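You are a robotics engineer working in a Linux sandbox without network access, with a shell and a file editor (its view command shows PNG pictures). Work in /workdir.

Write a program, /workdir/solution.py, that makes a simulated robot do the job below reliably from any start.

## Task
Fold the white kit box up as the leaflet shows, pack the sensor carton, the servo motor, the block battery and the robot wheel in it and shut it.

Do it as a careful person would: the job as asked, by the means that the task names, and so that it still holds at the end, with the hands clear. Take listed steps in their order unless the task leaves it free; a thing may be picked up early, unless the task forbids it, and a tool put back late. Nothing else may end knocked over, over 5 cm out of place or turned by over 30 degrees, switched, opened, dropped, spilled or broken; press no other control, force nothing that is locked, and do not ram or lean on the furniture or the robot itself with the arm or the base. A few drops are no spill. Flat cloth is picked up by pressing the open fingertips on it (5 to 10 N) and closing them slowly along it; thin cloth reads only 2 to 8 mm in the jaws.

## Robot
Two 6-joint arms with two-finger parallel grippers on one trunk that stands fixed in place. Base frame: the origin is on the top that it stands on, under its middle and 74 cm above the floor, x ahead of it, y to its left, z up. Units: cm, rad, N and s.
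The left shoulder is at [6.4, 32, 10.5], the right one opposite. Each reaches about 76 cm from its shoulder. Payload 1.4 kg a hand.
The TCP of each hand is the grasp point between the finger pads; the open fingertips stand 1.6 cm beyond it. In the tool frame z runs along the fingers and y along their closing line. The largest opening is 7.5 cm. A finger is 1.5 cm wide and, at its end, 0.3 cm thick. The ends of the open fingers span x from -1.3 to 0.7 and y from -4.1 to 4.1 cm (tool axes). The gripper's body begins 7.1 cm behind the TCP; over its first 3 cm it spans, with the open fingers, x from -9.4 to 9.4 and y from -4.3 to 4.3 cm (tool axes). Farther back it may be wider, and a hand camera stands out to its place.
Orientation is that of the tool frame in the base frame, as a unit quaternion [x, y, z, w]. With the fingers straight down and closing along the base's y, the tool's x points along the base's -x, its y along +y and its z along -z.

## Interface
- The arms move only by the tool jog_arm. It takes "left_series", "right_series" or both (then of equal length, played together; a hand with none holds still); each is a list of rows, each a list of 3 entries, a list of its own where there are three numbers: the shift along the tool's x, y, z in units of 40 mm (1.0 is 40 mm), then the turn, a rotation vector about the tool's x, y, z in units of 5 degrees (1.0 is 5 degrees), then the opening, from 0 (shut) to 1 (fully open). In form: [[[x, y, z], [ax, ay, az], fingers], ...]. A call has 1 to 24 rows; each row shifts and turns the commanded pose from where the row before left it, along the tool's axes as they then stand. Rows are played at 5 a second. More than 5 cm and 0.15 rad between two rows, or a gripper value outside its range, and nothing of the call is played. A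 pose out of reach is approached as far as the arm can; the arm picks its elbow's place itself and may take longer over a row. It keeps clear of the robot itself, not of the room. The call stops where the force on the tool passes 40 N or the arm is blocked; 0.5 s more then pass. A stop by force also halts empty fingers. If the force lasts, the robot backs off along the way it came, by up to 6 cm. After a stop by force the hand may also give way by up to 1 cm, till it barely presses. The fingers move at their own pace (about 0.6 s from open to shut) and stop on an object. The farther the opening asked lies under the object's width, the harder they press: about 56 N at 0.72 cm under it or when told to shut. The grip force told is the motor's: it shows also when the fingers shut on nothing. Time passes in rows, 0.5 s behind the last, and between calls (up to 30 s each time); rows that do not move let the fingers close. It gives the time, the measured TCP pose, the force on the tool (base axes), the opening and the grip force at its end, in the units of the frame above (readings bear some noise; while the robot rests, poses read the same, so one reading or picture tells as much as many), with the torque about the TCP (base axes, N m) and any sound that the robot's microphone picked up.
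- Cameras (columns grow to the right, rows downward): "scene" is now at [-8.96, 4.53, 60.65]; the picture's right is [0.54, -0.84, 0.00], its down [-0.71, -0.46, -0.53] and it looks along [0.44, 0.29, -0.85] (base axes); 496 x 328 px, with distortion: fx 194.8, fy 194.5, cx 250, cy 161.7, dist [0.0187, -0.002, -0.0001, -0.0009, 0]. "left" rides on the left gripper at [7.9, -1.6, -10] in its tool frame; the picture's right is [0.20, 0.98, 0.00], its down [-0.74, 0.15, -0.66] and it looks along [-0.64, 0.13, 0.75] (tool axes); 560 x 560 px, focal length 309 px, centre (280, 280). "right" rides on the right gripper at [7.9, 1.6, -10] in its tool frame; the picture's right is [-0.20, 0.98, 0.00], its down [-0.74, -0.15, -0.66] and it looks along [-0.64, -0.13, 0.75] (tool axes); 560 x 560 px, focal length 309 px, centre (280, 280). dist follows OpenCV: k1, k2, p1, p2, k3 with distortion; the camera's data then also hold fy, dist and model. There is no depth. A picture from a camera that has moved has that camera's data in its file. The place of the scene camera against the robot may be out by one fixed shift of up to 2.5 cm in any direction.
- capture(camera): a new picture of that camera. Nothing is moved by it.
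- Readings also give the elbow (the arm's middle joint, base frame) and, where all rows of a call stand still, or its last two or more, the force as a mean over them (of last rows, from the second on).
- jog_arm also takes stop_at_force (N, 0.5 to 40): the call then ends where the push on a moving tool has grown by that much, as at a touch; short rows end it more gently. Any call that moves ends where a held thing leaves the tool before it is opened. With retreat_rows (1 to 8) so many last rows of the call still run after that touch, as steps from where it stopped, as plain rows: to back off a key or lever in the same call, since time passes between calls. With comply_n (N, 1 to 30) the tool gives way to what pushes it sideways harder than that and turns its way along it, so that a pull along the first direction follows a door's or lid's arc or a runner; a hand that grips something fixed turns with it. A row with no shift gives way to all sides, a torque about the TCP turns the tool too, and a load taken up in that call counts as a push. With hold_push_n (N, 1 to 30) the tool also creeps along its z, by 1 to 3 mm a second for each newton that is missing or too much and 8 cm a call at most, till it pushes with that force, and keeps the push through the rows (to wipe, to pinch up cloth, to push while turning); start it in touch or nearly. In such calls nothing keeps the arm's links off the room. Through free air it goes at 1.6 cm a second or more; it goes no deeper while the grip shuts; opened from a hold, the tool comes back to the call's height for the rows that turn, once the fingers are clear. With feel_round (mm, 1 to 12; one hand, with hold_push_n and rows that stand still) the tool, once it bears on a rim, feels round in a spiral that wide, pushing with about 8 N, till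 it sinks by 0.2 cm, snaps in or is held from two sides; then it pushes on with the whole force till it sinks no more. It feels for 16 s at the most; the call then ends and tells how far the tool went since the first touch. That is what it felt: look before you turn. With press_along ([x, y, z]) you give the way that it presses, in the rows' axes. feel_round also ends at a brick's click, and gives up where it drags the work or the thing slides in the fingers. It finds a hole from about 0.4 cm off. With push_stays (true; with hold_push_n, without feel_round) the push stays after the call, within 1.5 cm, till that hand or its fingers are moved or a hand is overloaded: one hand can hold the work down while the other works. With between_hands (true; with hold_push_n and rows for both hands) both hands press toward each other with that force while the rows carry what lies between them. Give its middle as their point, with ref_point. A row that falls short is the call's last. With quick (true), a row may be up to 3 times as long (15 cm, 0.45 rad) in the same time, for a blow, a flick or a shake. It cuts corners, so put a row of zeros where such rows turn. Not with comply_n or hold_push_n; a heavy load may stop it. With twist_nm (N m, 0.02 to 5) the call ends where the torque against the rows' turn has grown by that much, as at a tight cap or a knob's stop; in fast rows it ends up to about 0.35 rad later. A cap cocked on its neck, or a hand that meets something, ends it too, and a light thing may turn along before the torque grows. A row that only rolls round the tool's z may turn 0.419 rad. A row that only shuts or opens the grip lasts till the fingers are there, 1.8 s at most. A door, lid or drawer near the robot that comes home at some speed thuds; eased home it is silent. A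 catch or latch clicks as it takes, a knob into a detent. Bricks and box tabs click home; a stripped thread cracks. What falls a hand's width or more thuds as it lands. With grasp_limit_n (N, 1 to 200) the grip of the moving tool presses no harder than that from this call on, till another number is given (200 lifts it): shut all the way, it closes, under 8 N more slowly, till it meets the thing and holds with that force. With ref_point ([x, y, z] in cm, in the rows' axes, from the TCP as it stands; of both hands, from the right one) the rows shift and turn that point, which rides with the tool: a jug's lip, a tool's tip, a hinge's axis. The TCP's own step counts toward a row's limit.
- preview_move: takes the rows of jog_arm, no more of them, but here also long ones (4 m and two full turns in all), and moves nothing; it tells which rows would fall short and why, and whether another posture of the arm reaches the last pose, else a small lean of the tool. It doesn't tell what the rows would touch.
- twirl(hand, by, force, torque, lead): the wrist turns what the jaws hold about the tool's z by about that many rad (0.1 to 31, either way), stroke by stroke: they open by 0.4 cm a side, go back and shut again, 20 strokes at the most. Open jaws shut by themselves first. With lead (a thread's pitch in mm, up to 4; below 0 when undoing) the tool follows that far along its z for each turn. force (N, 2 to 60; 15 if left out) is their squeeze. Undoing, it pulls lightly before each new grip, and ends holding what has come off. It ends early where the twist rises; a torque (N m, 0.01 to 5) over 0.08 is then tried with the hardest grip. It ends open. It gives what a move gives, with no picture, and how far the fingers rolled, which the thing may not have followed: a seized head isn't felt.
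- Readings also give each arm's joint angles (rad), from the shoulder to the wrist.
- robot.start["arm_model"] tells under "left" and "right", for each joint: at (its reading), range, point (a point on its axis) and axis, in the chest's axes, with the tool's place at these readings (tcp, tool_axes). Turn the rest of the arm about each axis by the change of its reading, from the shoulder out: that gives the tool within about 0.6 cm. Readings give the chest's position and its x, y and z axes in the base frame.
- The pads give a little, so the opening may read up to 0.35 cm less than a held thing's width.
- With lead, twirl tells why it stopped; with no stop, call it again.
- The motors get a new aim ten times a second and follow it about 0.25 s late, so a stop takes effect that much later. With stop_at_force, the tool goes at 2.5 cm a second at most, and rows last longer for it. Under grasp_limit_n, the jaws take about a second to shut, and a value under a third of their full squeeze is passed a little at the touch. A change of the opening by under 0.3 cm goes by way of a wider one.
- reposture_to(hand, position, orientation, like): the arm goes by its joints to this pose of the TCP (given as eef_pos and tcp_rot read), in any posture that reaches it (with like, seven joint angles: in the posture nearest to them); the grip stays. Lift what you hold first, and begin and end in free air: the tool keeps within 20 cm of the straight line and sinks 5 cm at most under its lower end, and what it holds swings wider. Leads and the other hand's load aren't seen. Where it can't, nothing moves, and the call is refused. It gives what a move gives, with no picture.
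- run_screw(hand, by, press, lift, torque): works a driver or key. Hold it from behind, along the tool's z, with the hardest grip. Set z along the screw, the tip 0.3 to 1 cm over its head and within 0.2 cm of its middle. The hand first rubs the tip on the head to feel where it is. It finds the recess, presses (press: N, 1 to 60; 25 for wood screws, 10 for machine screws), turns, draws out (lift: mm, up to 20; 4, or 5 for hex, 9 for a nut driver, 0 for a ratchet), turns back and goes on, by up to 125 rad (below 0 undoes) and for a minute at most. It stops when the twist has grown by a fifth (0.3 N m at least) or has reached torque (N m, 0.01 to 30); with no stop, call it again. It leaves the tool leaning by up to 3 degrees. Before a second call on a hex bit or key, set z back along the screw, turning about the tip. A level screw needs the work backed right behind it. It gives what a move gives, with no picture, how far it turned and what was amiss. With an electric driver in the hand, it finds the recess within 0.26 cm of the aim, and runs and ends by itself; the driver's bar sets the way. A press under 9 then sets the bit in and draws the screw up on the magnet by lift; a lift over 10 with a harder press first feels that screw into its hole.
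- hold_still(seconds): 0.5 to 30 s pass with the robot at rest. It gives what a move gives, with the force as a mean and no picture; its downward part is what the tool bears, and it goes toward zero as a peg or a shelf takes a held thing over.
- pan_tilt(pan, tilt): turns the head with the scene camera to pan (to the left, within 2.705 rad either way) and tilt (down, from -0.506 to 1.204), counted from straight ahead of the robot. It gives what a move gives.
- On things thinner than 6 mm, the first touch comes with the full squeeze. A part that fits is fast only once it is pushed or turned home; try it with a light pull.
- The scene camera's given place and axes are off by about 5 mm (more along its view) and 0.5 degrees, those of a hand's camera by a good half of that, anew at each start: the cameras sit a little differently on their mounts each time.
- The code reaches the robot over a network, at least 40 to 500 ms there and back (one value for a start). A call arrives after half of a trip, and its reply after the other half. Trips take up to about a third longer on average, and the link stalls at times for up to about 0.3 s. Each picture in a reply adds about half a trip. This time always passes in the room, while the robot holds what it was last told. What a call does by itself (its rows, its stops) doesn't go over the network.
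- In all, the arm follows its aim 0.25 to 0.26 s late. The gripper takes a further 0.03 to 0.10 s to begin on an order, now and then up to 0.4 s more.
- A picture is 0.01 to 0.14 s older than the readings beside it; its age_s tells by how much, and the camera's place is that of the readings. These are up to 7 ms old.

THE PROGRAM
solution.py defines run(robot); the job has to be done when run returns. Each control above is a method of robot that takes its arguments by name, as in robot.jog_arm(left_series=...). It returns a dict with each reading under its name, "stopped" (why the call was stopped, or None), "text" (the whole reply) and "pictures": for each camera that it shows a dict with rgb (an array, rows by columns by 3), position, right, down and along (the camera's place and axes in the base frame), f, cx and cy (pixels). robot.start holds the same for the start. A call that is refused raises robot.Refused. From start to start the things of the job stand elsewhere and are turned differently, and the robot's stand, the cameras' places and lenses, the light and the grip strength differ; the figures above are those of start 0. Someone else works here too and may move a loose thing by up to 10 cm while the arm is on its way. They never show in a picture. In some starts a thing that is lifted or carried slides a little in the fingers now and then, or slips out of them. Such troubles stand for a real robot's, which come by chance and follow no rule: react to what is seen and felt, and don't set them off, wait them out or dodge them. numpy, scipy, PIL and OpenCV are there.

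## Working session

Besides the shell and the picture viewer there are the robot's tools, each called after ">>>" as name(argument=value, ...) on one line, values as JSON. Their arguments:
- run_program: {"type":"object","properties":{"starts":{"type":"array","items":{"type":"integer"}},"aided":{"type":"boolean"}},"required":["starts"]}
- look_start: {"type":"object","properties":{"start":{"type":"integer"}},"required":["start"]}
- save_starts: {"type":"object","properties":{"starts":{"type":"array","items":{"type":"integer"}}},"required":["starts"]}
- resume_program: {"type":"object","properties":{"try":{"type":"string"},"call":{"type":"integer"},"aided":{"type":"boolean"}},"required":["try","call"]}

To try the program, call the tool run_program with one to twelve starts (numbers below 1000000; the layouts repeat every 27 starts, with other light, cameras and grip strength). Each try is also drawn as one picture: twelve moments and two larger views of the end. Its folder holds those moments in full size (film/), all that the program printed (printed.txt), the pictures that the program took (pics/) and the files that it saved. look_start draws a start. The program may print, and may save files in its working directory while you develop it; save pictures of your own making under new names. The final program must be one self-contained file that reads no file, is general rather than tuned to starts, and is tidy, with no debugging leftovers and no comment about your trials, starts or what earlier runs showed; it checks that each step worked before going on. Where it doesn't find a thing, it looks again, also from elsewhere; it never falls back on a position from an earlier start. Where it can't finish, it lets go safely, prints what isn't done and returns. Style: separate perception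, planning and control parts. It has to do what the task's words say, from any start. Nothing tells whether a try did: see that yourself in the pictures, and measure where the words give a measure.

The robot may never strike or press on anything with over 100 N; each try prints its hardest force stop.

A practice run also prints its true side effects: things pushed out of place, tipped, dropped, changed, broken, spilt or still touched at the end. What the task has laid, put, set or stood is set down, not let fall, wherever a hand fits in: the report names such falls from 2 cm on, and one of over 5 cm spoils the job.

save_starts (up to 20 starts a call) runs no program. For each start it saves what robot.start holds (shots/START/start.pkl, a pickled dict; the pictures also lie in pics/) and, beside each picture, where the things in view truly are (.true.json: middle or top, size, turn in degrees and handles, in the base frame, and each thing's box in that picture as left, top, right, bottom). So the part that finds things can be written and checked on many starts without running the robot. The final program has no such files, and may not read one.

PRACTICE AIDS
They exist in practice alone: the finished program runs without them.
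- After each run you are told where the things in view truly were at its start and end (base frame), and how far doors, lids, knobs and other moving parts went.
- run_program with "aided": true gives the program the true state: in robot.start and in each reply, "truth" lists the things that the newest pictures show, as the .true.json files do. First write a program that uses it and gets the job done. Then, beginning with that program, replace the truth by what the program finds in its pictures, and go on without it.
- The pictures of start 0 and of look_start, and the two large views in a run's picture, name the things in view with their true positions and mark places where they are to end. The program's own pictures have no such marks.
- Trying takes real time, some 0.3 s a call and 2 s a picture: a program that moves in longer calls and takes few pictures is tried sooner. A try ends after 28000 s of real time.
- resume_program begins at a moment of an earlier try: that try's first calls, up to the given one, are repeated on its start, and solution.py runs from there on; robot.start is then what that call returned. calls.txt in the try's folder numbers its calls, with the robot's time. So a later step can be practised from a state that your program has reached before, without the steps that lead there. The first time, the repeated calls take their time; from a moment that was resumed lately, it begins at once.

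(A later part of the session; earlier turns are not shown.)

```bash
cd /workdir; python3 - <<'EOF'
import sys; sys.path.insert(0,'tools')
from ed import *
cut('src/e_job.py',"    def check_packed(self):","    def pack(self, name):",'''    def check_packed(self):
        """Looks for all parts; those that show elsewhere than well inside the box have to be packed anew."""
        self.parts = {}
        self.attempt(self.find_parts, PARTS, [self.estimate.origin])
        self.parts = {name: part for name, part in self.parts.items() if not part.packed(self.estimate.origin, self.estimate.heading)}
        self.packed = set(PARTS) - set(self.parts)
        return not self.parts

''')
sub('src/e_job.py',"""                    self.go_to(hand, q, 0.0)
                    return self.hand_view(hand)""","""                    self.go_to(hand, q, 0.0)
                    if np.linalg.norm((place - self.estimate.origin)[:2]) < 10:
                        self.look(hand)
                    return self.hand_view(hand)""")
sub('src/e_job.py',"if overlap > 0.5:","if overlap > 0.5 and (abs(view.project(place + block((5, 5, 2))) / view.size - 0.5) < 0.5).all():")
EOF
cat mim/go.py; cat exp/r3.py; cat exp/f1.py; grep -n "def \|^class " mim/*.py | head -50
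```

```text
# usage: go.py exp/file.py [python kwargs for Sim]
import os; os.environ["OMP_NUM_THREADS"]=os.environ["OPENBLAS_NUM_THREADS"]="1"
import sys,glob,traceback; sys.path[:0]=['/workdir/mim','/workdir/tools']
from sim import Sim; from mont import mont
src=''.join(open(f).read() for f in sorted(glob.glob('/workdir/src/[a-e]_*.py'))+['/workdir/dev/harness.py']+sys.argv[1].split(','))
open('/tmp/mimsrc.py','w').write(src); exec(compile(src,'/tmp/mimsrc.py','exec'))
for kw in sys.argv[2:] or ['']:
    kw=eval('dict(%s)'%kw); ARG=kw.pop('arg',None); sim=Sim(**{**globals().get('SIM',{}),**kw}); d=Dev(Rec(sim),sim); print('---',kw,ARG)
    try: main(d)
    except Exception: traceback.print_exc(limit=-2)
if d.ims: mont(d.ims,'/workdir/view/a.png',4,labels=['']*99)
A0={'right side':84,'left side':84,'right front ear':90,'left front ear':90,'right back ear':88,'left back ear':88}
SIM=dict(catch=False)
def main(d):
    for h in HANDS: d.park(h)
    n=d.note; d.note=lambda *a:0; t=FrontRoll(d.angles,'front wall'); hand,(arc,shut)=d.begin(t); print(d.choice); d.shown=dict(d.true_angles())
    for i in range(0,len(arc),9): d.follow(hand,arc[i:i+9]); n('s',hand)
    d.follow(hand,shut*2,200); n('shut',hand)
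SIM=dict(box=(25.6,-11.7,101),angles={'right side':88,'left side':88,'right front ear':90,'left front ear':90,'right back ear':88,'left back ear':88,'front wall':90,'wall top':90,'inner wall':90,'right lid wing':100,'left lid wing':100,'lid flap':100,'back wall':0},catch=True)
def main(d):
    import sys; sys.stdout=sys.stdout if d.sim else open('out.txt','w',1)
    import os; start=int(os.getcwd().split('start')[-1]) if not d.sim else 0
    if not d.sim:
        d.parts={n:_truth_part(d,n) for n in PARTS}; d.room.table_edges=np.array([[-1,0,47. if start%27==6 else 41.]])
    elif 9 in ARG: ARG.remove(9); d.parts={n:Part(n,[*p,0.4],np.radians(y)) for n,p,y in (('sensor carton',(29.9,18.9),-109),('servo motor',(21.8,22.3),-118),('block battery',(25.2,30.4),-107),('robot wheel',(33.1,27.1),-113))}
    def scan(pans):
        for pan in [] if d.sim else pans:
            r=d.robot.pan_tilt(pan=pan,tilt=1.05)
            if 'scene' not in r.get('pictures',{}): d.robot.capture(camera='scene')
    scan((2.2,1.1,0,-1.1,-2.2))
    for h in HANDS: d.park(h)
    scan((-.7,.7,0))
    if not d.sim:
        for h in HANDS: d.calibrate(h,5); d.park(h)
    d.mark('cal')
    S=list(STAGES)

    if d.sim: S=[S[i] for i in ARG if i<9]
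    import traceback
    def guard(f,*a):
        try: f(*a); return True
        except Exception as e:
            print('STOP',repr(e)[:150],[(f.name,f.lineno) for f in traceback.extract_tb(e.__traceback__)][-4:]); return False
    bad=0
    for i in range(len(S)):
        if not guard(d.fold_stage,S[i:]):
            bad+=1; guard(d.withdraw)
            if i<3 or bad>1: return
        d.mark('stage%d'%i); scan((0,))
    for n in [] if d.sim else list(d.parts):
        for _ in range(4):
            if n in d.parts: print('== pack',n); guard(d.attempt,d.pack,n)
    d.mark('packed'); scan((0,))
    if (not d.sim or 6 in ARG) and not bad: guard(d.fold_stage,[(('lid',),(LidShut,))]); d.mark('shut')
    for h in HANDS: guard(d.park,h)
    d.arms.wait(20); scan((0,)); d.note('end'); guard(d.survey,'left')
mim/sim.py:5:def mirror(p): return p+[(u,-v) for u,v in p[::-1]]
mim/sim.py:6:def flip(p): return [(u,-v) for u,v in p]
mim/sim.py:23:def Q_(R): return S_(np.roll(Rot.from_matrix(R).as_quat(),1))
mim/sim.py:24:class Refused(Exception): pass
mim/sim.py:25:class Sim:
mim/sim.py:27:    def __init__(s,box=(24,-14,90),items=None,seed=0,mu_f=.5,mu_t=.4,mu_c=.4,kc=.0134,keep=.52,Lmin=6,fric=1.,err=0.,catch=False,angles=None,obst=''):
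mim/sim.py:29:        def mesh(n,V): meshes.append(f'<mesh name="{n}" vertex="{S_(np.array(V)/100)}"/>'); return n
mim/sim.py:30:        def panel(n,org):
mim/sim.py:38:        def arm(h):
mim/sim.py:81:    def crease(s):
mim/sim.py:84:    def angles(s): return dict(zip(s.hn,np.degrees(s.d.qpos[s.ha])))
mim/sim.py:85:    def step(s,n):
mim/sim.py:96:    def contacts(s):
mim/sim.py:101:    def q(s,h): return s.d.qpos[s.qa[h]:s.qa[h]+6]-s.off[h]
mim/sim.py:102:    def force(s,h): return -np.linalg.solve((jac(h,s.q(h))*np.array([.01]*3+[1]*3)[:,None]).T,s.d.actuator_force[s.ua[h]:s.ua[h]+6]-s.m.dof_damping[s.m.joint(h+'0').dofadr[0]:][:6]*s.d.qvel[s.m.joint(h+'0').dofadr[0]:][:6])[:3]
mim/sim.py:103:    def true_box(s): b=s.d.body('bottom'); R=b.xmat.reshape(3,3); return b.xpos*100-R@[0,0,.15],R.copy()
mim/sim.py:104:    def true_tool(s,h): b=s.d.body(h+'tcp'); return b.xpos*100,b.xmat.reshape(3,3).copy()
mim/sim.py:105:    def read(s,stopped=None):
mim/sim.py:112:    def hold_still(s,seconds):
mim/sim.py:114:    def jog_arm(s,left_series=None,right_series=None,grasp_limit_n=None):
mim/sim.py:140:    def fast(s):
mim/sim.py:144:    def hulls(s):
mim/sim.py:153:    def render(s,az,el,at=(0,0,3),span=36,size=(400,300),qpos=None,label=''):
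```

```bash
cd /workdir; grep -n "items" mim/sim.py; sed -n 105,113p mim/sim.py; cat src/c_plan.py
```

```text
27:    def __init__(s,box=(24,-14,90),items=None,seed=0,mu_f=.5,mu_t=.4,mu_c=.4,kc=.0134,keep=.52,Lmin=6,fric=1.,err=0.,catch=False,angles=None,obst=''):
48:            G=lambda n,t,**a:f'<geom name="{h} {n}" class="arm" type="{t}" '+' '.join(f'{x}="{y}"' for x,y in a.items())+'/>'
60:        for n,(x,y,a) in (items or {}).items():
73:        for n,a in (angles or {}).items():
79:        s.items=list(items or {}); s.step(10); s.start=s.read()
94:        for (a,b),f in s.contacts().items():
100:        return {k:round(float(v),1) for k,v in out.items() if v>.15}
116:        for h,v in ser.items():
122:            for h,v in ser.items():
129:                    for h,(a,b) in leg.items(): s.d.ctrl[s.ua[h]:s.ua[h]+6]=a+(b-a)*(5*k-4+j)/10
    def read(s,stopped=None):
        r={'time':round(s.d.time,1),'stopped':stopped,'pictures':{},'text':''}
        for h in SIDE:
            p,R=fk(h,s.q(h)); r[h+'_eef_pos']=p; r[h+'_tcp_rot']=Rot.from_matrix(R).as_quat(); r[h+'_joint angles']=np.insert(s.q(h),2,0)
            r[h+'_gripper_width']=round(s.d.qpos[s.qa[h]+6]*200,2); r[h+'_ft_force']=s.force(h).round(1); r[h+'_gripper_force']=abs(s.d.actuator_force[s.ua[h]+6])/2
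        if s.sounds: r['sound']=', '.join(s.sounds); s.sounds=[]
        return r
    def hold_still(s,seconds):
        s.step(25); s.hi=np.maximum(s.hi,s.d.qpos[s.ha]*(1+.15*min(1,seconds/15))); s.step(10); return s.read()


# ======================================================================================================
# Planning
# ======================================================================================================

class Stop:
    """One stop of a hand's path: a point of the tool, its place, the tool's axes and the opening.

    With a force, the arm is aimed so far beyond the place that the point presses with that force.
    """

    def __init__(self, place, axes, opening, point=None, force=(0, 0, 0)):
        self.place, self.axes, self.opening = np.array(place, float), axes, opening
        self.point = fingertip(0, 0) if point is None else point
        self.force = np.array(force, float)

    @property
    def tcp(self):
        return self.place - self.axes @ self.point

    def but(self, **changes):
        return Stop(**{**vars(self), **changes})

    def shifted(self, by):
        return self.but(place=self.place + by)

    def backed(self, by):
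        return self.but(place=self.place - by * self.axes[:, 2], force=np.zeros(3))

    def seen_from(self, origin, heading):
        return self.but(place=origin + heading @ self.place, axes=heading @ self.axes, force=heading @ self.force)


def between(a, b, step=1.0, twist=0.1):
    """Stops along the straight way from a to b, without a."""
    start, w = a.tcp + a.axes @ b.point, to_rotvec(b.axes @ a.axes.T)
    n = int(np.ceil(max(np.linalg.norm(b.place - start) / step, np.linalg.norm(w) / twist,
                        abs(b.opening - a.opening) / 2.5, np.linalg.norm(b.force - a.force) / 5, 1)))
    return [Stop(start + t * (b.place - start), from_rotvec(t * w) @ a.axes, a.opening + t * (b.opening - a.opening),
                 b.point, a.force + t * (b.force - a.force)) for t in np.arange(1, n + 1) / n]


def through(stops, step=1.0, twist=0.1):
    return [stop for a, b in zip(stops, stops[1:]) for stop in between(a, b, step, twist)]


# Balls that fill a finger (from its inner face), the hand and its camera: x, y, z, radius.
FINGER_BALLS = np.array([(0.1, 0.1, 1.1, 0.5), (0, 0.2, -0.7, 0.6), (-1.8, 0.2, -0.8, 0.6),
                         (-0.2, 0.5, -2.8, 0.9), (-2.4, 0.5, -2.8, 0.9), (-4.6, 0.5, -3.1, 0.9)] +
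                        [(x, 1.3, -5.7, 1.5) for x in (-8.1, -5.6, -3.1, -0.6)])
HAND_BALLS = np.array([(x, y, -8.4, 2.0) for x in (-7.5, -4.4, -1.2) for y in (-2.8, 2.8)] +
                      [(-4.4, 0, -11.6, 3.8), (-4.4, 0, -16.6, 3.8), (0.5, 0, -12, 2), (4.2, 0.8, -12, 1.8), (8.3, 1.6, -10.7, 2.4)])
TIP_BALLS, BLADE_BALLS = 6, 12
MAST_RADIUS, FOOT_RADIUS = 4.5, 7.5


def arm_balls(hand, q, opening):
    """Centres and radii of balls that fill an arm; the fingertips come first."""
    points, axes, p, R = arm_chain(hand, q)
    fingers = np.repeat(FINGER_BALLS, 2, 0)
    balls = np.vstack([fingers, HAND_BALLS * [1, -SIDE[hand], 1, 1]])
    local = np.broadcast_to(balls[:, :3], (*np.shape(opening), len(balls), 3)).copy()
    local[..., :len(fingers), 1] = (fingers[:, 1] + np.asarray(opening)[..., None] / 2) * np.resize([1, -1], len(fingers))
    links = [points[4] + 7.2 * SIDE[hand] * axes[4], (points[3] + points[4]) / 2]
    links += [points[3] + t * (points[2] - points[3]) for t in np.linspace(0, 1, 6)]
    links += [points[2] + t * (points[1] - points[2]) for t in np.linspace(0.2, 1, 5)]
    centres = np.concatenate([p[..., None, :] + local @ np.swapaxes(R, -1, -2), np.stack(links, -2)], -2)
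    return centres, np.r_[balls[:, 3], 3.8, 4.4, 4.4, [3.8] * 4, 6.2, [3.8] * 5]


PARKED_BALLS = {hand: arm_balls(hand, PARKED, FULL_OPENING) for hand in HANDS}
ARMS_APART = 1.3


class Solid:
    """A convex body, given by its faces."""

    def __init__(self, corners):
        self.faces = np.unique(ConvexHull(corners).equations.round(4), axis=0)

    def distance(self, points):
        return functools.reduce(np.maximum, (points @ face[:3] + face[3] for face in self.faces))


def raised_panels(states, names=tuple(PANELS)):
    """The panels that stand off the table in any of these states of the box, each with its placement."""
    found = {}
    for angles in states:
        for name in names:
            R, t = placement(name, angles)
            corners = PANELS[name].outline @ R[:, :2].T + t
            if corners[:, 2].max() > 0.35:
                found[name, corners.round(1).tobytes()] = PANELS[name], R, t, corners.min(0), corners.max(0)
    return list(found.values())


def card_clearance(centres, radii, panels, enough=3.0):
    """The least room between these panels and each set of balls in the box frame."""
    points, sizes = centres.reshape(-1, 3), np.broadcast_to(radii, centres.shape[:-1]).ravel()
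    gaps = np.full(len(points), enough)
    low = np.flatnonzero(points[:, 2] - sizes < max([high[2] for *_, high in panels], default=0) + enough)
    points, sizes = points[low], sizes[low]
    for panel, R, t, lowest, highest in panels:
        near = np.flatnonzero(np.maximum(lowest - points, points - highest).max(1) < sizes + enough)
        local = (points[near] - t) @ R
        beside = (local[:, :2] @ panel.normals.T - (panel.outline * panel.normals).sum(1)).max(1, initial=0)
        gaps[low[near]] = np.minimum(gaps[low[near]], np.hypot(beside, local[:, 2] - CARD / 2) - CARD / 2 - sizes[near])
    return gaps.reshape(centres.shape[:-1]).min(-1, initial=enough)


def body_clearance(hand, centres, radii):
    """Room toward the mast, the arm's own upper arm and the feet of both arms."""
    own = len(radii) - 11
    hand_balls, upper_arm = (centres[..., :own, :], radii[:own]), (centres[..., -4:, :], np.array([4, 4.5, 5.5, 7]))
    feet = [np.hypot(np.linalg.norm(centres[..., :own, :2] - shoulder(arm)[:2], axis=-1), np.maximum(centres[..., :own, 2] - top, 0)) - size
            for arm, top, size in ((hand, 8, FOOT_RADIUS - 1.5), (OTHER[hand], 12, FOOT_RADIUS))]
    return np.min([(np.linalg.norm(centres[..., :2], axis=-1) - MAST_RADIUS - np.minimum(radii, 4.4)).min(-1),
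                   mutual_clearance(hand_balls, upper_arm), (np.minimum(*feet) - radii[:own]).min(-1)], 0)


def mutual_clearance(a, b):
    squares = (a[0] ** 2).sum(-1)[..., :, None] + (b[0] ** 2).sum(-1)[..., None, :] - 2 * a[0] @ np.swapaxes(b[0], -1, -2)
    return (np.sqrt(np.maximum(squares, 0)) - a[1][:, None] - b[1]).min((-1, -2))


class Room:
    """What the arms have to keep clear of."""

    def __init__(self, estimate):
        self.estimate, self.solids, self.walls, self.table_edges = estimate, {}, [], []
        self.rng = np.random.default_rng(0)

    def furnish(self, edges, kinds):
        """Takes in the table's edges and what lies beyond each."""
        self.table_edges, self.walls = edges, [edge - 0.5 * Z for edge, kind in zip(edges, kinds) if kind == 'wall']
        for (a, b, c), kind in zip(edges, kinds):
            if kind == 'bench':
                self.solids['bench', a, b] = Solid(block((80, 300, 12), (-c - 44, 0)) @ turn(Z, np.arctan2(b, a)).T)

    def table_margin(self, points):
        return np.min([points[..., :2] @ edge[:2] + edge[2] for edge in self.table_edges] + [0 * points[..., 0] + 50], 0)

    def card_room(self, points):
        """Room for card at these points toward the things that stand about, and toward the robot's feet."""
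        things = [points[..., :2] @ wall[:2] + wall[2] for wall in self.walls] + [solid.distance(points) for solid in self.solids.values()]
        feet = [np.linalg.norm(points[..., :2] - foot[:2], axis=-1) - 5 for foot in (0 * X, shoulder('left'), shoulder('right'))]
        return np.min(things + [0 * points[..., 0] + 50], 0), np.min(feet, 0)

    def fixed_clearance(self, centres, radii):
        """Room toward the table, the walls and the things that stand about."""
        gaps = [centres[..., 2] - CARD] + [centres[..., :2] @ wall[:2] + wall[2] for wall in self.walls]
        return (np.min(gaps + [solid.distance(centres) for solid in self.solids.values()], 0) - radii).min(-1)

    def box_clearance(self, centres, radii, panels):
        return card_clearance((centres - self.estimate.origin) @ self.estimate.heading, radii, panels)

    def clearance(self, hand, q, opening, other, panels):
        balls = arm_balls(hand, q, opening)
        return np.min([self.fixed_clearance(*balls), body_clearance(hand, *balls) + 1, self.box_clearance(*balls, panels),
                       mutual_clearance(balls, other) - 0.5], 0)

    def route(self, hand, start, goal, opening, other, margin=2.0):
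        """Joint angles by way of which an arm gets from start to goal through free air, or None."""
        rng, scale = self.rng, np.array([30, 30, 25, 20, 17, 10])
        clearance = functools.partial(self.clearance, hand, opening=opening, other=other, panels=raised_panels([self.estimate.angles]))
        ends = clearance(np.array([start, goal]))

        def free(a, b):
            q = np.linspace(a, b, int(np.linalg.norm((b - a) * scale) / 1.5) + 2)
            needed = np.minimum(margin, np.min([gap - 0.3 + 0.1 * np.linalg.norm((q - end) * scale, axis=1)
                                                for gap, end in zip(ends, (start, goal))], 0))
            return (clearance(q) >= needed).all()

        if free(start, goal):
            return [goal]
        for count, spread in ((120, 0.3), (400, 0.6), (400, 0.25)):
            q = start + rng.uniform(-0.1, 1.1, (count, 1)) * (goal - start) + rng.normal(0, spread, (count, 6)) - [0, 0.15, 0.15, 0, 0, 0]
            lifted = [inverse(hand, p + way * d, R)[0] for p, R in (forward(hand, start), forward(hand, goal))
                      for way in (Z, -R[:, 2]) for d in (3, 7)]
            drawn_in = [np.r_[base, end[1:] - [back, 0.1, -0.15, 0, 0]] for end in (start, goal) for back in (0.2, 0.5)
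                        for base in np.linspace(start[0], goal[0], 4)]
            q = np.clip(np.vstack([lifted, drawn_in, q]), JOINT_MIN + 0.06, JOINT_MAX - 0.06)
            q = np.vstack([start, goal, q[clearance(q) > margin]])
            lengths = np.linalg.norm((q[:, None] - q) * scale, axis=-1) + 3
            checked = set()
            for _ in range(250):
                cost, before = dijkstra(lengths ** 1.1, indices=0, return_predecessors=True)
                if np.isinf(cost[1]):
                    break
                path = [1]
                while path[-1]:
                    path.append(before[path[-1]])
                for a, b in zip(path, path[1:]):
                    if (a, b) not in checked and not free(q[a], q[b]):
                        lengths[a, b] = lengths[b, a] = 0
                        break
                    checked.add((a, b))
                else:
                    return [q[i] for i in path[-2::-1]]
        return None
```

```bash
cd /workdir; sed -n 60,64p mim/sim.py; cat > exp/p1.py <<'EOF'
IT={'sensor carton':(29.9,18.9,-109),'servo motor':(21.8,22.3,-118),'block battery':(25.2,30.4,-107),'robot wheel':(33.1,27.1,-113)}
SIM=dict(box=(22,-9,20),items=IT,angles={'right side':88,'left side':88,'right front ear':90,'left front ear':90,'right back ear':88,'left back ear':88,'front wall':90,'wall top':90,'inner wall':90,'right lid wing':100,'left lid wing':100,'lid flap':100,'back wall':45},catch=True)
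def main(d):
    d.tray=np.array([27.,24,0.3]); d.hand_view=lambda h: View.planned(h,*d.arms.pose(h)); d.head_views=lambda *a: []
    def see(view,name):
        b=d.sim.d.body(name); R=b.xmat.reshape(3,3); p=b.xpos*100*[1,1,0]
        return (p,np.arctan2(R[1,0],R[0,0])) if (abs(view.project(p + block((5, 5, 2))) / view.size - 0.5) < 0.5).all() else None
    d.see_part=see; d.prepare=d.park_both
    d.carry_out(); d.note('end')
EOF
time timeout 560 python3 mim/go.py exp/p1.py 2>&1 | tail -70
```

```text
        for n,(x,y,a) in (items or {}).items():
            sz,m,c=ITEMS[n]; g=f'type="cylinder" size=".024 .009"' if 'wheel' in n else f'type="box" size="{S_(np.array(sz)/200)}"'
            its+=f'<body name="{n}" pos="{x/100} {y/100} {sz[2]/200+.003}" quat="{Q_(rz(np.radians(a)))}"><freejoint/><geom name="{n}" {g} mass="{m}" rgba="{c}" friction=".5"/></body>'
        bodies=panel('bottom',None)+arm('left')+arm('right')+its
        for n in ('front wall','wall top','inner wall','back wall','lid'): eq.append(f'<joint name="{n}" joint1="{n}" polycoef="1.5708 0 0 0 0" active="false" solref=".01 1"/>')
down    t79 [-2.6  3.4  0.7] F[ 0.  1. -5.] w4.79 
== move lid t88 
goal [ 24.    -2.   230.02] 0.8 8 t88 
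ready   t94 [1.5 r S+ -1 0] 
gripped t95 [1.  8.2 2.4] F[ 0.  0. -2.] w0.29 
slid    t102 [ 0.4 11.  13.9] F[ 0. -0.  1.] w-0.12 S-=89 est [  23.7   -2.3 -129.7]
== LidShut lid t102 
ready   t111 [1.0 l 45 0 30 -18] hold [4.2  8.15] lean 43 
bent    t118 [-0.1  1.  10.2] F[ 2.  1. -6.] w-0.12 BW=90 LID=51 be+=90 be-=90 box [ 0.4 -0.3 -0. ] [ 0. -0.  3.]
alone   t124 [-0.6  1.1  9.2] F[ 2.  0. -2.] w-0.12 BW=55 LID=28 be-=88 box [ 9.7 -2.9 -0. ] [ -0.  -0. -14.]
lowered t126 [ 2.6 -0.2  5. ] F[ 1.  0. -3.] w-0.12 BW=57 LID=31 FL=108 box [12.  -4.2 -0. ] [ -0.  -0. -21.] HITS {('left rail', 'lid flap'): 0.4, ('left rail', 'lid'): 10.4}
pressed t128 [ 2.  -1.3  3.6] F[ 2.  0. -8.] w-0.12 BW=47 LID=43 W-=98 box [12.2 -4.6 -0. ] [ -0.   0. -20.] HITS {('left rail', 'lid'): 2.2, ('left stalk', 'lid flap'): 6.5}
left    t131 [-14.6  -4.7  12.6] F[-0. -1.  1.] w-0.12 BW=49 LID=27 HITS {('left rail', 'lid'): 1.9, ('left stalk', 'lid flap'): 7.1}
== move lid t131 
goal None 0.0 59 t131 
== move lid t131 
goal [32.   10.   90.01] 0.2 29 t131 
ready   t140 [1.1 r S+ -1 -15] BW=33 LID=22 FL=102 HITS {('right rail', 'right lid wing'): 0.6}
gripped t140 [1.1 8.2 2.5] F[ 1.  0. -4.] w0.29  HITS {('right rail', 'right lid wing'): 0.6}
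slid    t152 [ 0.2  6.4 14.1] F[-1.  1.  3.] w-0.12 BW=45 HITS {('right rail', 'right lid wing'): 1.1} est [ 25.6   1.5 131.1]
ready   t160 [1.5 l S+ -1 0] 
gripped t160 [0.7 8.2 2.5] F[-0.  0.  1.] w0.18 W+=94 box [-0.2  0.   0. ] [ 0. -0.  0.]
slid    t167 [ 0.2  3.1 14.8] F[ 0. -0.  1.] w-0.12 LID=23 S+=89 est [32.3  9.9 90.5]
== LidShut lid t167 
ready   t176 [0.1 r 180 -4 30 0] hold [4.2  8.15] lean 40 
bent    t182 [-0.4 -2.6  9.8] F[ 2.  0. -4.] w-0.12 BW=90 LID=47 S+=92 be-=90 box [ 1.1 -0.3 -0. ] [0. 0. 6.]
alone   t189 [-0.4 -2.5  9. ] F[ 1.  0. -2.] w-0.12 BW=57 LID=29 be-=88 box [10.  -0.3 -0. ] [0. 0. 6.]
lowered t192 [ 1.9 -2.5  6.4] F[  5.  -0. -10.] w-0.12 BW=43 LID=46 box [12.3 -0.6 -0. ] [0. 0. 4.] HITS {('right rail', 'lid flap'): 20.6}
pressed t193 [ 1.3 -2.4  3.7] F[  3.   0. -11.] w-0.12 BW=23 LID=87 box [12.5 -0.7  1.9] [17.  1.  3.] HITS {('right rail', 'lid flap'): 10.9}
left    t195 [-11.1  -0.8   8.8] F[0. 0. 0.] w-0.12 BW=46 LID=41 HITS {('right rail', 'lid flap'): 8.1}
== move lid t195 
goal [ 26.    -8.   120.01] 0.2 16 t195 
ready   t205 [1.1 l S- -1 15] BW=44
gripped t206 [ 0.8 -8.3  2.5] F[ 1. -1. -1.] w0.29 be-=91
slid    t218 [ 1.1  2.7 14.7] F[-1.  1. -2.] w-0.12 LID=39 S+=89 be+=86 be-=87 est [ 25.9  -8.  120.3]
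== move lid t218 
goal [ 34.    -4.   270.02] 0.2 31 t218 
ready   t228 [1.5 r S- -1 0] BW=22 LID=63 W-=95 box [-0.   0.   0.2] [2. 1. 0.] HITS {('right rail', 'left lid wing'): 5.7, ('right rail', 'lid flap'): 2.9}
gripped t229 [ 0.9 -8.3  2.9] F[ 2. -1. -4.] w0.29 BW=38 LID=32 W-=92 box [ 0.  -0.2 -0. ] [ 0.  0. -0.] HITS {('right rail', 'left lid wing'): 15.0}
slid    t243 [ 4.  -4.  14.6] F[-0. -0.  1.] w-0.12 BW=41 LID=36 W-=101 est [ 34.3  -3.8 -90.1]
== LidShut lid t243 
ready   t255 [-0.0 l 0 4 30 0] hold [ 4.2  -8.15] lean 40 BW=44 LID=39 S-=92 box [ 3.7 -2.7 -0. ] [ 0. -0.  3.]
bent    t260 [-0.2  2.9  9.6] F[ 2. -0. -5.] w-0.12 BW=53 LID=45 W-=108 box [ 7.  -4.5 -0. ] [  0.  -0. -20.] HITS {('right rail', 'left lid wing'): 6.8}
alone   t267 [-0.1  2.9  9.6] F[ 2. -0. -4.] w-0.12 BW=47 LID=43 box [ 7.8 -5.4 -0. ] [ -0.  -0. -21.]
lowered t270 [2.4 2.9 5.1] F[ 3.  0. -7.] w-0.12 LID=51 box [ 9.1 -6.5 -0. ] [ -0.  -0. -26.] HITS {('left cam', 'lid flap'): 5.5}
pressed t271 [2.  2.4 3.5] F[  2.   0. -12.] w-0.12 BW=31 LID=72 box [ 9.5 -7.1 -0. ] [ -0.  -0. -28.] HITS {('left cam', 'lid flap'): 9.4}
left    t274 [-24.   -6.5   5.2] F[ 1. -0. -2.] w-0.12 BW=45 LID=42 HITS {('left cam', 'lid flap'): 5.7}
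== move lid t274 
goal [ 28.    -2.   310.02] 0.4 13 t274 
ready   t281 [1.5 r S- -1 0] BW=39 LID=38
gripped t282 [ 1.1 -8.1  2.4] F[ 0. -0. -3.] w0.18 S-=89 W-=84 HITS {('right rail', 'left lid wing'): 0.4}
slid    t290 [ -1.8 -11.2  13.8] F[ 1.  0. -1.] w-0.12 LID=36 W-=92 HITS {('right rail', 'left lid wing'): 4.5} est [ 28.4  -2.1 -49.9]
== move lid t290 
goal None 0.0 59 t290 
== LidShut lid t290 
BLOCKED the box has moved t299 BW=44 LID=39 W+=96 S-=92
== move lid t300 
goal None 0.0 59 t300 
== move lid t300 
goal None 0.0 59 t300 
== move lid t300 
goal None 0.0 59 t300 
== move lid t300 
goal None 0.0 59 t300 
== move lid t300 
goal None 0.0 59 t300 
== move lid t300 
goal None 0.0 59 t300 
Not done: shut the lid (the lid is out of reach).
end     t313  box [ 0.5 -0.1 -0. ] [-0. -0.  0.] est [ 32.7  -7.7 -60.4]
real	6m16.603s
user	6m9.650s
sys	0m3.639s
```

```bash
cd /workdir; cat > exp/p2.py <<'EOF'
import numpy as np
def items(box):
    a=np.radians(box[2]-90); R=np.array([[np.cos(a),-np.sin(a)],[np.sin(a),np.cos(a)]])
    return {n:(*(np.array(box[:2])+R@PARTS[n][1]),box[2]) for n in PARTS}
BOX=(24,-2,320)
SIM=dict(box=BOX,items=items(BOX),angles={'right side':88,'left side':88,'right front ear':90,'left front ear':90,'right back ear':88,'left back ear':88,'front wall':90,'wall top':90,'inner wall':90,'right lid wing':100,'left lid wing':100,'lid flap':100,'back wall':45},catch=True)
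def main(d):
    d.park_both(); d.CONTACTS=0.3
    t=LidShut(d.angles,'lid'); hand,(arc,lower,press,leave)=d.begin(t)
    for i in range(0,len(arc),6): d.follow(hand,arc[i:i+6]); d.note('arc',hand)
    d.arms.wait(6); d.note('wait',hand); o=OTHER[hand]
    for s in through(way_into(d.holding.pop(o))[::-1],2): d.follow(o,[s]); d.note('out',hand)
    d.park(o); d.note('parked',hand)
    for i in range(0,len(lower),3): d.follow(hand,lower[i:i+3]); d.note('low',hand)
    d.follow(hand,press); d.note('pr',hand); d.follow(hand,leave); d.note('left',hand)
EOF
time timeout 560 python3 mim/go.py exp/p2.py 2>&1 | cut -c1-260 | tail -70
```

```text
--- {} None
ready   t12 [0.8 l 45 0 30 -18] hold [4.2  8.15] lean 43 FW=90 WT=90 IW=90 BW=43 FL=100 S+=92 fe+=90 be+=88 W+=100 S-=91 fe-=90 be-=88 W-=100 | r side/r f1 0 12, r side/r f-1 0 10
arc     t14 [-12.7   1.3  11.7] F[ 1.  1. -1.] w-0.12 BW=63 LID=3 | r side/r f1 0 12, r side/r f-1 0 10, lid/l f-1 0 1
arc     t16 [-7.9  1.5 12.3] F[ 2.  1. -2.] w-0.12 BW=83 LID=7 | r side/r f1 0 12, r side/r f-1 0 10, lid/l f-1 0 1
arc     t18 [-4.8  1.4 12. ] F[ 3.  0. -1.] w-0.12 BW=90 LID=18 be+=90 be-=90 | r side/r f1 0 12, r side/r f-1 0 10, r back ear/back wall 2, l back ear/back wall 2, lid/l f-1 0 3
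arc     t20 [-1.   1.  11.4] F[ 3.  1. -6.] w-0.12 LID=41 box [ 0.6 -0.4 -0. ] [ 0. -0.  4.] | r side/r f1 0 12, r side/r f-1 0 10, r back ear/back wall 1, l back ear/back wall 1, lid/l f-1 0 3
arc     t21 [-0.2  1.1 10.2] F[ 2.  1. -6.] w-0.12 LID=50 box [ 0.6 -0.4 -0. ] [ 0. -0.  4.] | r side/r f1 0 12, r side/r f-1 0 10, r back ear/back wall 1, l back ear/back wall 1, lid/l f-1 0 3
wait    t21 [-0.2  1.1 10.2] F[ 2.  1. -6.] w-0.12  box [ 0.6 -0.4 -0. ] [ 0. -0.  4.] | r side/r f1 0 12, r side/r f-1 0 10, r back ear/back wall 1, l back ear/back wall 1, lid/l f-1 0 3
out     t22 [-0.2  1.1 10.2] F[ 2.  1. -6.] w-0.12  box [ 0.6 -0.4 -0. ] [ 0. -0.  4.] | r side/r f1 0 9, r side/r f-1 0 7, r back ear/back wall 1, l back ear/back wall 1, lid/l f-1 0 3
out     t23 [-0.3  1.1 10.1] F[ 2.  1. -5.] w-0.12  box [ 0.7 -0.4 -0. ] [-0. -0.  4.] | r side/r f1 0 7, r side/r f-1 0 5, r back ear/back wall 2, lid/l f-1 0 3
out     t24 [-0.4  1.2 10. ] F[ 2.  1. -5.] w-0.12  box [ 0.9 -0.4 -0. ] [-0.  0.  4.] | r side/r f1 0 7, r side/r f-1 0 4, r back ear/back wall 3, l back ear/back wall 2, lid/l f-1 0 4
out     t24 [-0.5  1.2  9.9] F[ 2.  1. -5.] w-0.12  box [ 1.  -0.4 -0. ] [-0.  0.  4.] | r side/r f1 0 1, lid/l f-1 0 2
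out     t25 [-0.5  1.2  9.8] F[ 2.  1. -4.] w-0.12 LID=44 box [ 2.2 -0.5 -0. ] [-0.  0.  3.] | lid/l f-1 0 3
out     t26 [-0.6  1.2  9.7] F[ 2.  0. -4.] w-0.12 BW=82 LID=39 box [ 4.5 -0.6 -0. ] [-0.  0.  1.] | lid/l f-1 0 4
out     t27 [-0.7  1.   9.2] F[ 2.  0. -2.] w-0.12 BW=56 LID=28 box [10.  -1.6 -0. ] [-0.  0. -6.] | 
out     t28 [-0.7  1.   9.2] F[ 2.  0. -2.] w-0.12  box [10.  -1.6 -0. ] [-0.  0. -6.] | 
out     t28 [-0.7  1.   9.2] F[ 2.  0. -2.] w-0.12  box [10.  -1.6 -0. ] [-0.  0. -6.] | 
parked  t32 [-0.6  1.   9.2] F[ 2.  0. -2.] w-0.12  box [10.1 -1.6 -0. ] [-0. -0. -6.] | lid/l f-1 3 1
low     t33 [0.5 0.6 7.7] F[ 2.  1. -3.] w-0.12 BW=57 be-=88 box [10.5 -1.7 -0. ] [-0. -0. -6.] | 
low     t34 [1.5 1.  6.8] F[ 3.  1. -6.] w-0.12 BW=52 LID=33 box [11.7 -1.9 -0. ] [ 0.  0. -8.] HITS {('left rail', 'lid flap'): 4.1} | lid/l f-1 0 1, l rail/lid flap 4
low     t35 [2.7 1.4 6.5] F[ 3.  1. -8.] w-0.12 BW=46 LID=39 box [12.9 -2.9 -0. ] [ -0.   0. -12.] HITS {('left rail', 'lid flap'): 7.3, ('left rail', 'lid'): 5.8} | l rail/lid 6, lid/l f-1 0 1
pr      t36 [2.3 1.4 5.8] F[  3.   0. -14.] w-0.12 BW=35 LID=51 box [13.1 -3.1 -0. ] [ -0.   0. -13.] HITS {('left rail', 'lid'): 23.6} | l rail/lid 9
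left    t38 [3.1 0.2 9.5] F[ 0. -1. -0.] w-0.12 BW=56 LID=28 box [13.3 -3.2 -0. ] [ -0.   0. -13.] HITS {('left rail', 'lid'): 13.4} | 
real	0m20.075s
user	0m18.702s
sys	0m0.303s
```

```bash
cd /workdir; sed -n 27,37p mim/sim.py | cut -c1-330; sed -n 65,100p mim/sim.py | cut -c1-330
```

```text
    def __init__(s,box=(24,-14,90),items=None,seed=0,mu_f=.5,mu_t=.4,mu_c=.4,kc=.0134,keep=.52,Lmin=6,fric=1.,err=0.,catch=False,angles=None,obst=''):
        s.rng=rng=np.random.default_rng(seed); s.keep=keep; s.catch=catch; meshes=[]; act=[]; eq=[]
        def mesh(n,V): meshes.append(f'<mesh name="{n}" vertex="{S_(np.array(V)/100)}"/>'); return n
        def panel(n,org):
            par,piv,ax,poly,L=PAN[n]; o=np.array([*(piv or (0,0)),0.])
            g=f'<geom name="{n}" class="card" type="mesh" mesh="{mesh(n,[(u-o[0],v-o[1],z) for u,v in poly for z in (-.15,.15)])}"/>'
            if n=='inner wall':
                for k in (1,-1): g+=f'<geom name="tab{k}" class="card" type="box" size=".0016 .016 .0015" pos="{(16.56-12.03)/100} {k*.0447} 0" contype="0" conaffinity="4"/>'
            kids=''.join(panel(k,o) for k in PAN if PAN[k][0]==n)
            if par is None: return f'<body name="{n}" pos="{box[0]/100} {box[1]/100} .0015" quat="{Q_(rz(np.radians(box[2]-90)))}"><freejoint name="box"/>{g}{kids}</body>'
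            return f'<body name="{n}" pos="{S_((o-org)/100)}"><joint name="{n}" axis="{ax[0]} {ax[1]} 0" stiffness="{kc*max(L,Lmin)}" damping="{1.5e-4*L}" armature="1e-4" frictionloss="{1.3e-3*L}" solreffriction=".004 1" solimpfriction=".999 .9999 .001" range="-1.6 3.1"/>{g}{kids}</body>'
        xml=f'''<mujoco><compiler angle="radian"/><option timestep=".002" integrator="implicitfast" cone="elliptic" impratio="10"/>
        <default><geom solref=".004 1" solimp=".99 .999 .0005"/><default class="card"><geom density="200" friction="{mu_c}" rgba=".95 .93 .85 1"/></default>
        <default class="fing"><geom friction="{mu_f} .005" condim="4" rgba=".3 .3 .35 1" contype="5"/></default><default class="arm"><geom rgba=".45 .5 .6 1"/></default></default>
        <asset>{''.join(meshes)}</asset><worldbody><geom name="table" type="plane" size="1 1 1" friction="{mu_t}"/><geom name="mast" type="capsule" size=".03" fromto="-.01 0 .05 -.01 0 .6" rgba=".3 .3 .5 1" friction=".5"/>{obst}{bodies}</worldbody>
        <contact><exclude body1="leftf1" body2="leftf-1"/><exclude body1="rightf1" body2="rightf-1"/></contact><equality>{''.join(eq)}</equality><actuator>{''.join(act)}</actuator></mujoco>'''
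        s.m=m=mujoco.MjModel.from_xml_string(xml); s.d=d=mujoco.MjData(m)
        s.qa={h:m.joint(h+'0').qposadr[0] for h in SIDE}; s.ua={h:m.actuator(h+'0').id for h in SIDE}
        s.hn=[n for n in PAN if n!='bottom']; s.ha=np.array([m.joint(n).qposadr[0] for n in s.hn]); s.hi=np.zeros(len(s.hn)); s.lo=s.hi.copy(); s.hj=np.array([m.joint(n).id for n in s.hn]); s.My=np.array([.016*max(PAN[n][4],Lmin) for n in s.hn]); s.My[s.hn.index('inner wall')]*=.55; s.My[s.hn.index('wall top')]*=1.1
        for n,a in (angles or {}).items():
            i=s.hn.index(n); d.qpos[s.ha[i]]=np.radians(a); s.hi[i]=np.radians(np.interp(a,s.REST[1],s.REST[0]))
        s.crease()
        s.off={h:rng.normal(0,err,6)*[1,1,1,2,2,2] for h in SIDE}; s.cmd={}; s.gt={}; s.gaim={}; s.sounds=[]; s.frames=[]; s.hits={}; s.maxf=0
        for h in SIDE:
            q=np.array([0,.2,1.4,1.45,1.57,0]); d.qpos[s.qa[h]:s.qa[h]+8]=[*q,.0375,.0375]; d.ctrl[s.ua[h]:s.ua[h]+7]=[*q,.0375]; s.cmd[h]=fk(h,q-s.off[h]); s.gt[h]=s.gaim[h]=.0375
        s.items=list(items or {}); s.step(10); s.start=s.read()
    REST=np.array([(0,0),(14,0),(19,3),(33,10),(44,16),(55,24),(88,40),(115,54),(138,65),(172,84),(230,112)]).T
    def crease(s):
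        s.hi=np.maximum(s.hi,s.d.qpos[s.ha]); rest=np.radians(np.interp(np.degrees(s.hi),*s.REST))
        s.m.qpos_spring[s.ha]=rest; s.m.jnt_stiffness[s.hj]=s.My/np.maximum(s.hi-rest,np.radians(14))
    def angles(s): return dict(zip(s.hn,np.degrees(s.d.qpos[s.ha])))
    def step(s,n):
        m,d=s.m,s.d
        for _ in range(n):
            for h in SIDE:
                s.gaim[h]+=np.clip(s.gt[h]-s.gaim[h],-.00125,.00125); d.ctrl[s.ua[h]+6]=s.gaim[h]
            mujoco.mj_step(m,d,10); s.crease()
            A=s.angles(); e=m.equality('front wall').id
            if not d.eq_active[e] and A['front wall']>82 and A['wall top']+A['inner wall']>174 and abs(A['wall top']-90)<10: d.eq_active[e:e+3]=1; s.sounds.append('click')
            if s.catch and not d.eq_active[e+3] and A['back wall']>86 and A['lid']+A['back wall']>177 and A['lid flap']>80: d.eq_active[e+3:e+5]=1; s.sounds.append('click')
        for (a,b),f in s.contacts().items():
            if any(k in a+b for k in ('motor','rail','cam','stalk','fore','upper','w4')) and 'servo' not in a+b or ('left f' in a+b and 'right f' in a+b and a.count('finger')+b.count('finger')==2): s.hits[a,b]=round(max(f,s.hits.get((a,b),0)),1)
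    def contacts(s):
        out={}; f=np.zeros(6)
        for i in range(s.d.ncon):
            c=s.d.contact[i]; mujoco.mj_contactForce(s.m,s.d,i,f); k=(s.m.geom(c.geom1).name,s.m.geom(c.geom2).name); out[k]=out.get(k,0)+f[0]
        return {k:round(float(v),1) for k,v in out.items() if v>.15}
```

```bash
cd /workdir; cat > exp/p3.py <<'EOF'
def main(d):
    import mujoco
    d.park_both(); s=d.sim
    def forces(tag):
        out={}; f=np.zeros(6)
        for i in range(s.d.ncon):
            c=s.d.contact[i]; mujoco.mj_contactForce(s.m,s.d,i,f); k=(s.m.geom(c.geom1).name,s.m.geom(c.geom2).name); R=c.frame.reshape(3,3)
            o=out.setdefault(k,[0,0,0]); o[0]=o[0]+(f[:3]@R)@d.E.heading; o[1]=(R[0]@d.E.heading).round(2); o[2]=((c.pos*100-d.E.origin)@d.E.heading).round(1)
        for k,v in out.items():
            if np.linalg.norm(v[0])>.4 and ('lid' in k or 'table' in k): print('    ',k,v[0].round(1),v[1],v[2])
    t=LidShut(d.angles,'lid'); hand,(arc,lower,press,leave)=d.begin(t)
    d.follow(hand,arc); d.arms.wait(6); d.note('wait',hand); forces(0); o=OTHER[hand]
    for x in through(way_into(d.holding.pop(o))[::-1],2)[:6]: d.follow(o,[x]); d.note('out',hand); forces(0)
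EOF
time timeout 560 python3 mim/go.py exp/p2.py,exp/p3.py 2>&1 | cut -c1-200 | tail -70
```

```text
--- {} None
ready   t12 [0.8 l 45 0 30 -18] hold [4.2  8.15] lean 43 FW=90 WT=90 IW=90 BW=43 FL=100 S+=92 fe+=90 be+=88 W+=100 S-=91 fe-=90 be-=88 W-=100
wait    t20 [-0.2  1.1 10.2] F[ 2.  1. -6.] w-0.12 BW=90 LID=51 be+=90 be-=90 box [ 0.5 -0.3 -0. ] [ 0. -0.  3.]
     ('table', 'bottom') [-0.4 -0.  26.6] [0. 0. 1.] [-6.6  7.5 -0. ]
     ('lid', 'left finger-1 0') [-0.7 -0.3  3. ] [-0.62 -0.03  0.78] [ 0.4  0.7 10.3]
out     t20 [-0.2  1.1 10.2] F[ 2.  1. -6.] w-0.12  box [ 0.5 -0.3 -0. ] [ 0. -0.  3.]
     ('table', 'bottom') [-0.4 -0.  21.3] [0. 0. 1.] [-6.6  7.5 -0. ]
     ('lid', 'left finger-1 0') [-0.7 -0.3  2.9] [-0.62 -0.03  0.78] [ 0.4  0.7 10.3]
out     t21 [-0.3  1.1 10.1] F[ 2.  1. -5.] w-0.12  box [ 0.5 -0.3 -0. ] [ 0. -0.  3.]
     ('table', 'bottom') [ 1.3  0.4 19.8] [0. 0. 1.] [-6.6  7.4 -0. ]
     ('lid', 'left finger-1 0') [-1.2 -1.3  2.7] [-0.62 -0.03  0.78] [ 0.3  0.8 10.2]
out     t22 [-0.4  1.2 10. ] F[ 2.  1. -5.] w-0.12  box [ 0.7 -0.3 -0. ] [-0.  0.  3.]
     ('table', 'bottom') [ 4.   1.9 16.8] [0. 0. 1.] [-6.4  7.4 -0. ]
     ('lid', 'left finger-1 0') [-0.9 -0.   4.1] [-0.63 -0.04  0.77] [ 0.1  0.9 10.1]
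out     t23 [-0.4  1.2  9.9] F[ 2.  1. -5.] w-0.12  box [ 0.8 -0.3 -0. ] [-0.  0.  3.]
     ('table', 'bottom') [-1.  -0.3  4.6] [0. 0. 1.] [-6.3  7.4 -0. ]
     ('lid', 'left finger-1 0') [-0.7 -0.2  3.2] [-0.64 -0.04  0.77] [ 0.1  0.9 10. ]
out     t24 [-0.5  1.2  9.8] F[ 2.  1. -4.] w-0.12 LID=46 box [ 1.6 -0.4 -0. ] [-0. -0.  3.]
     ('table', 'bottom') [-1.1 -0.4  4.7] [0. 0. 1.] [-5.4  7.5 -0. ]
     ('lid', 'left finger-1 0') [-0.9 -0.3  2.9] [-0.69 -0.03  0.72] [0.  0.9 9.9]
out     t24 [-0.6  1.2  9.7] F[ 2.  0. -4.] w-0.12 BW=85 LID=42 box [ 3.4 -0.5 -0. ] [ 0. -0.  0.]
     ('table', 'bottom') [-1.1  0.1  2.7] [0. 0. 1.] [10.   7.7 -0. ]
     ('lid', 'left finger-1 0') [-2.   0.1  0.4] [-0.8  -0.01  0.6 ] [-0.1  0.9  9.8]
real	0m13.689s
user	0m12.977s
sys	0m0.219s
```

```bash
cd /workdir; for f in runs/043_*/out.txt; do echo $f; grep -A9 "LidShut" $f | cut -c1-200 | head -34; done
```

```text
runs/043_start5/out.txt
```

```bash
cd /workdir; tail -42 runs/043_start5/out.txt | cut -c1-200
```

```text
gripped t2727 [ 6.  -0.4  1.9] F[ 1. -0.  9.] w1.15 IW=108 box [21.1, -8.6, 0.2] -51.0 t0
  look r True (188, 304) IW108~1(86) FW87~1(90) WT71~1(54)
slid    t2733 [-3.7  1.8 13.3] F[ 3.  4. 10.] w0.02 IW=86 S+=88 WT=54 box [19.9, -9.8, 0.2] -50.0 t0
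  look l False (145, 258) fe-90~1(85) IW86~1(74) S+88~1(92) FW90~1(54) WT54~1(44)
ready   t2753 [1.4 l 0 -4 42 -18] hold [4.2  8.15] lean 43 fe-=85 IW=74 S+=92 FW=53 WT=44 box [19.8, -9.3, 0.2] -51.0 t0
step    t2755 [-14.9  -6.    9.9] F[ 2.  1. -1.] w0.00 LID=1
step    t2756 [-12.1  -5.6  11.8] F[ 2.  2. -2.] w0.00 
step    t2758 [-8.8 -4.8 12.4] F[ 2.  2. -3.] w0.00 LID=4 box [19.8, -9.3, 0.2] -50.0 t0
step    t2760 [-5.8 -3.8 12.5] F[ 2.  1. -1.] w0.00 LID=9
step    t2761 [-4.  -3.4 12.4] F[ 3.  1. -2.] w0.00 LID=21 be+=90
step    t2763 [-1.6 -3.8 12.1] F[ 2.  1. -2.] w0.00 LID=32 box [19.1, -9.3, 0.2] -46.0 t0
step    t2764 [ 0.  -3.6 10.1] F[ 1.  1. -5.] w0.00 LID=50 S-=87
bent    t2771 [ 0.  -3.6 10. ] F[ 1.  1. -5.] w0.00 
alone   t2776 [ 0.1 -3.6 10. ] F[ 1.  1. -5.] w0.00 BW=90
lowered t2779 [ 2.5 -2.9  7.5] F[  5.   4. -16.] w0.00 LID=70 S-=90 fe-=88 IW=78 box [18.8, -10.4, 0.2] -46.0 t0
pressed t2780 [ 2.5 -3.   7.3] F[  6.   5. -24.] w0.00 IW=80 box [18.8, -10.4, 0.1] -46.0 t0
  look l False (36, 102) BW90~3(59) LID88~8(41)
left    t2784 [-5.1 -6.2 15.6] F[-1. -0.  2.] w0.00 BW=59 LID=41 S-=87 IW=76 box [18.5, -10.8, 0.2] -45.0 t0
  truth fix [-1.69 -1.09  0.06]
after   t2794 LID=37 S+=87 FW=52
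== shut 1
goal None 0.0 59 t2794 
STOP Failed('there is no place on the table where the hands reach it') [('guard', 2179), ('attempt', 2193), ('attempt', 1962), ('make_room', 1843)]
STOP Failed('the hands do not reach it') [('attempt', 1962), ('perform', 1957), ('shut_lid', 1942), ('begin', 1786)]
after   t2822 
== shut 2
goal None 0.0 59 t2822 
STOP Failed('there is no place on the table where the hands reach it') [('guard', 2179), ('attempt', 2193), ('attempt', 1962), ('make_room', 1843)]
STOP Failed('the hands do not reach it') [('attempt', 1962), ('perform', 1957), ('shut_lid', 1942), ('begin', 1786)]
after   t2849 
== shut 3
goal None 0.0 59 t2849 
STOP Failed('there is no place on the table where the hands reach it') [('guard', 2179), ('attempt', 2193), ('attempt', 1962), ('make_room', 1843)]
STOP Failed('the hands do not reach it') [('attempt', 1962), ('perform', 1957), ('shut_lid', 1942), ('begin', 1786)]
after   t2875 
== shut 4
goal None 0.0 59 t2875 
STOP Failed('there is no place on the table where the hands reach it') [('guard', 2179), ('attempt', 2193), ('attempt', 1962), ('make_room', 1843)]
STOP Failed('the hands do not reach it') [('attempt', 1962), ('perform', 1957), ('shut_lid', 1942), ('begin', 1786)]
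after   t2901 
end     t2923 
  look l True (201, 264) BW54~1(59) LID34~1(37)
```

```bash
cd /workdir; cat tools/map.py; cat > /tmp/t6.py <<'EOF'
import sys; sys.path.insert(0,'/workdir/tools')
from lib import *
class D: pass
d=D(); E=Estimate(); d.room=Room(E); d.room.table_edges=np.array([[-1,0,45.]]); d.planner=Planner(E,d.room)
A={k:90 for k in HINGES}; A.update({k:100 for k in LID_EDGES})
for bw,lid in ((45,3),(59,37),(44,39),(70,45),(85,70),(90,80)):
    E.angles.update({**A,'back wall':bw,'lid':lid}); t=LidShut(E.angles,'lid'); o='%d %d:'%(bw,lid)
    for pose in ((24,-2,230),(26,0,90),(26,0,-90),(28,0,60),(28,0,120),(24,0,-60),(22,6,-120),(26,0,0),(26,0,180)):
        E.place_box(np.array(pose)*[1,1,1/57.3],1,.1); w=d.planner.ways(t); o+=' | %.1f %.1f'%(w[0][0] if w else -9,d.planner.choose(t)[0])
    print(o); E.place_box([26,0,1.57],1,.1); why(d,t,1)
EOF
python3 /tmp/t6.py
```

```text
# usage: map.py lid|front|wings -> worth of tasks over box poses (y>=0 only; mirror for y<0)
import sys; sys.path.insert(0,'/workdir/tools')
from lib import *
def tasks(phase):
    A={k:0. for k in HINGES}; A.update({k:88. for k in WALLS+FRONT_EARS+BACK_EARS})
    if phase=='front': A['inner wall']=18; return [FrontRoll(A,'front wall'),FrontRoll({**A,'front wall':50,'wall top':4,'inner wall':77},'front wall')]
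    A.update({k:90. for k in FRONT_PARTS})
    if phase=='wings': return [EdgeLift(A,('wing',1)),Overbend({**A,('wing',1):20},('wing',1)),EdgeLift(A,('wing',-1)),Overbend({**A,('wing',-1):20},('wing',-1)),EdgeLift(A,'flap'),Overbend({**A,'flap':20},'flap')]
    A.update({k:102. for k in LID_EDGES})
    if phase=='shut': return [LidShut({**A,'back wall':46,'lid':3},'lid')]
    return [LidLift(A,'back wall'),LidSwing({**A,'back wall':17},'back wall'),LidShut({**A,'back wall':46,'lid':3},'lid')]
if __name__=='__main__':
    T=tasks(sys.argv[1]); E=Estimate(); P=Planner(E,Room(E)); E.angles=dict(T[0].angles); t0=time.time()
    YS=eval(sys.argv[3]) if len(sys.argv)>3 else (0,7,14); print('x=18|24|30|36; y=',YS)
    for yaw in eval(sys.argv[2]) if len(sys.argv)>2 else range(-150,181,30):
        print('%4d'%yaw,end=' ')
        for x in eval(sys.argv[4]) if len(sys.argv)>4 else (18,24,30,36):
            for y in YS:
                E.x[36:]=[x,y,np.radians(yaw)]; w=[P.choose(t)[0]-1.5*bool(t.hold_on) for t in T]
                print(''.join('.' if v<-9 else str(int(np.clip((v+1.5)*3.2,0,9))) for v in w),end=' ')
            print('|',end=' ')
        print(flush=True)
    print(time.time()-t0)
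45 3: | 0.7 0.6 | 1.1 -0.2 | 1.1 -0.2 | 1.1 0.4 | 0.7 0.6 | 0.3 0.3 | 0.7 0.5 | -9.0 -inf | -9.0 -inf
1.4 right (180, -4, 30, 0) [(2.2, 0), (6.4, 0), (6.7, 1), (1.4, 4)] 19 [ 0.02 -0.02  1.83  1.31  1.05  0.03]
59 37: | -9.0 -inf | -9.0 -inf | -9.0 -inf | -9.0 -inf | -9.0 -inf | -9.0 -inf | -9.0 -inf | -9.0 -inf | -9.0 -inf
-1.2 right (180, -4, 30, -18) [(-0.2, 0), (6.4, 0), (10.4, 0), (-1.2, 8)] 15 [0.35 0.21 1.53 1.55 1.04 0.31]
44 39: | -9.0 -inf | -9.0 -inf | -9.0 -inf | -9.0 -inf | -9.0 -inf | -9.0 -inf | -9.0 -inf | -9.0 -inf | -9.0 -inf
0.1 right (180, -4, 30, 0) [(2.6, 0), (6.4, 0), (9.9, 0), (0.1, 4)] 17 [ 0.27 -0.05  1.78  1.27  1.1   0.3 ]
70 45: | -9.0 -inf | -9.0 -inf | -9.0 -inf | -9.0 -inf | -9.0 -inf | -9.0 -inf | -9.0 -inf | -9.0 -inf | -9.0 -inf
-2.0 right (0, 4, 30, 0) [(-1.9, 0), (6.4, 0), (7.9, 11), (-2.0, 8)] 14 [ 0.85 -0.32  1.87  1.28  1.32 -2.25]
85 70: | 1.1 0.4 | 1.4 -inf | 1.4 -inf | 1.4 0.7 | 1.3 -inf | 1.4 0.5 | 1.4 0.5 | 1.4 -inf | 0.2 -0.1
1.4 right (135, -4, 30, 0) [(3.4, 0), (6.4, 0), (16.4, 10), (1.4, 9)] 13 [0.64 0.18 1.55 1.2  1.29 1.46]
90 80: | 1.5 -inf | 1.5 -inf | 1.5 -inf | 1.5 -inf | 1.5 -inf | 1.5 -inf | 1.5 -inf | 1.5 -inf | 0.9 -inf
3.0 right (135, -4, 30, 18) [(4.3, 10), (6.4, 0), (13.6, 11), (3.0, 0)] 14 [0.84 0.12 2.05 0.5  1.57 1.62]
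```

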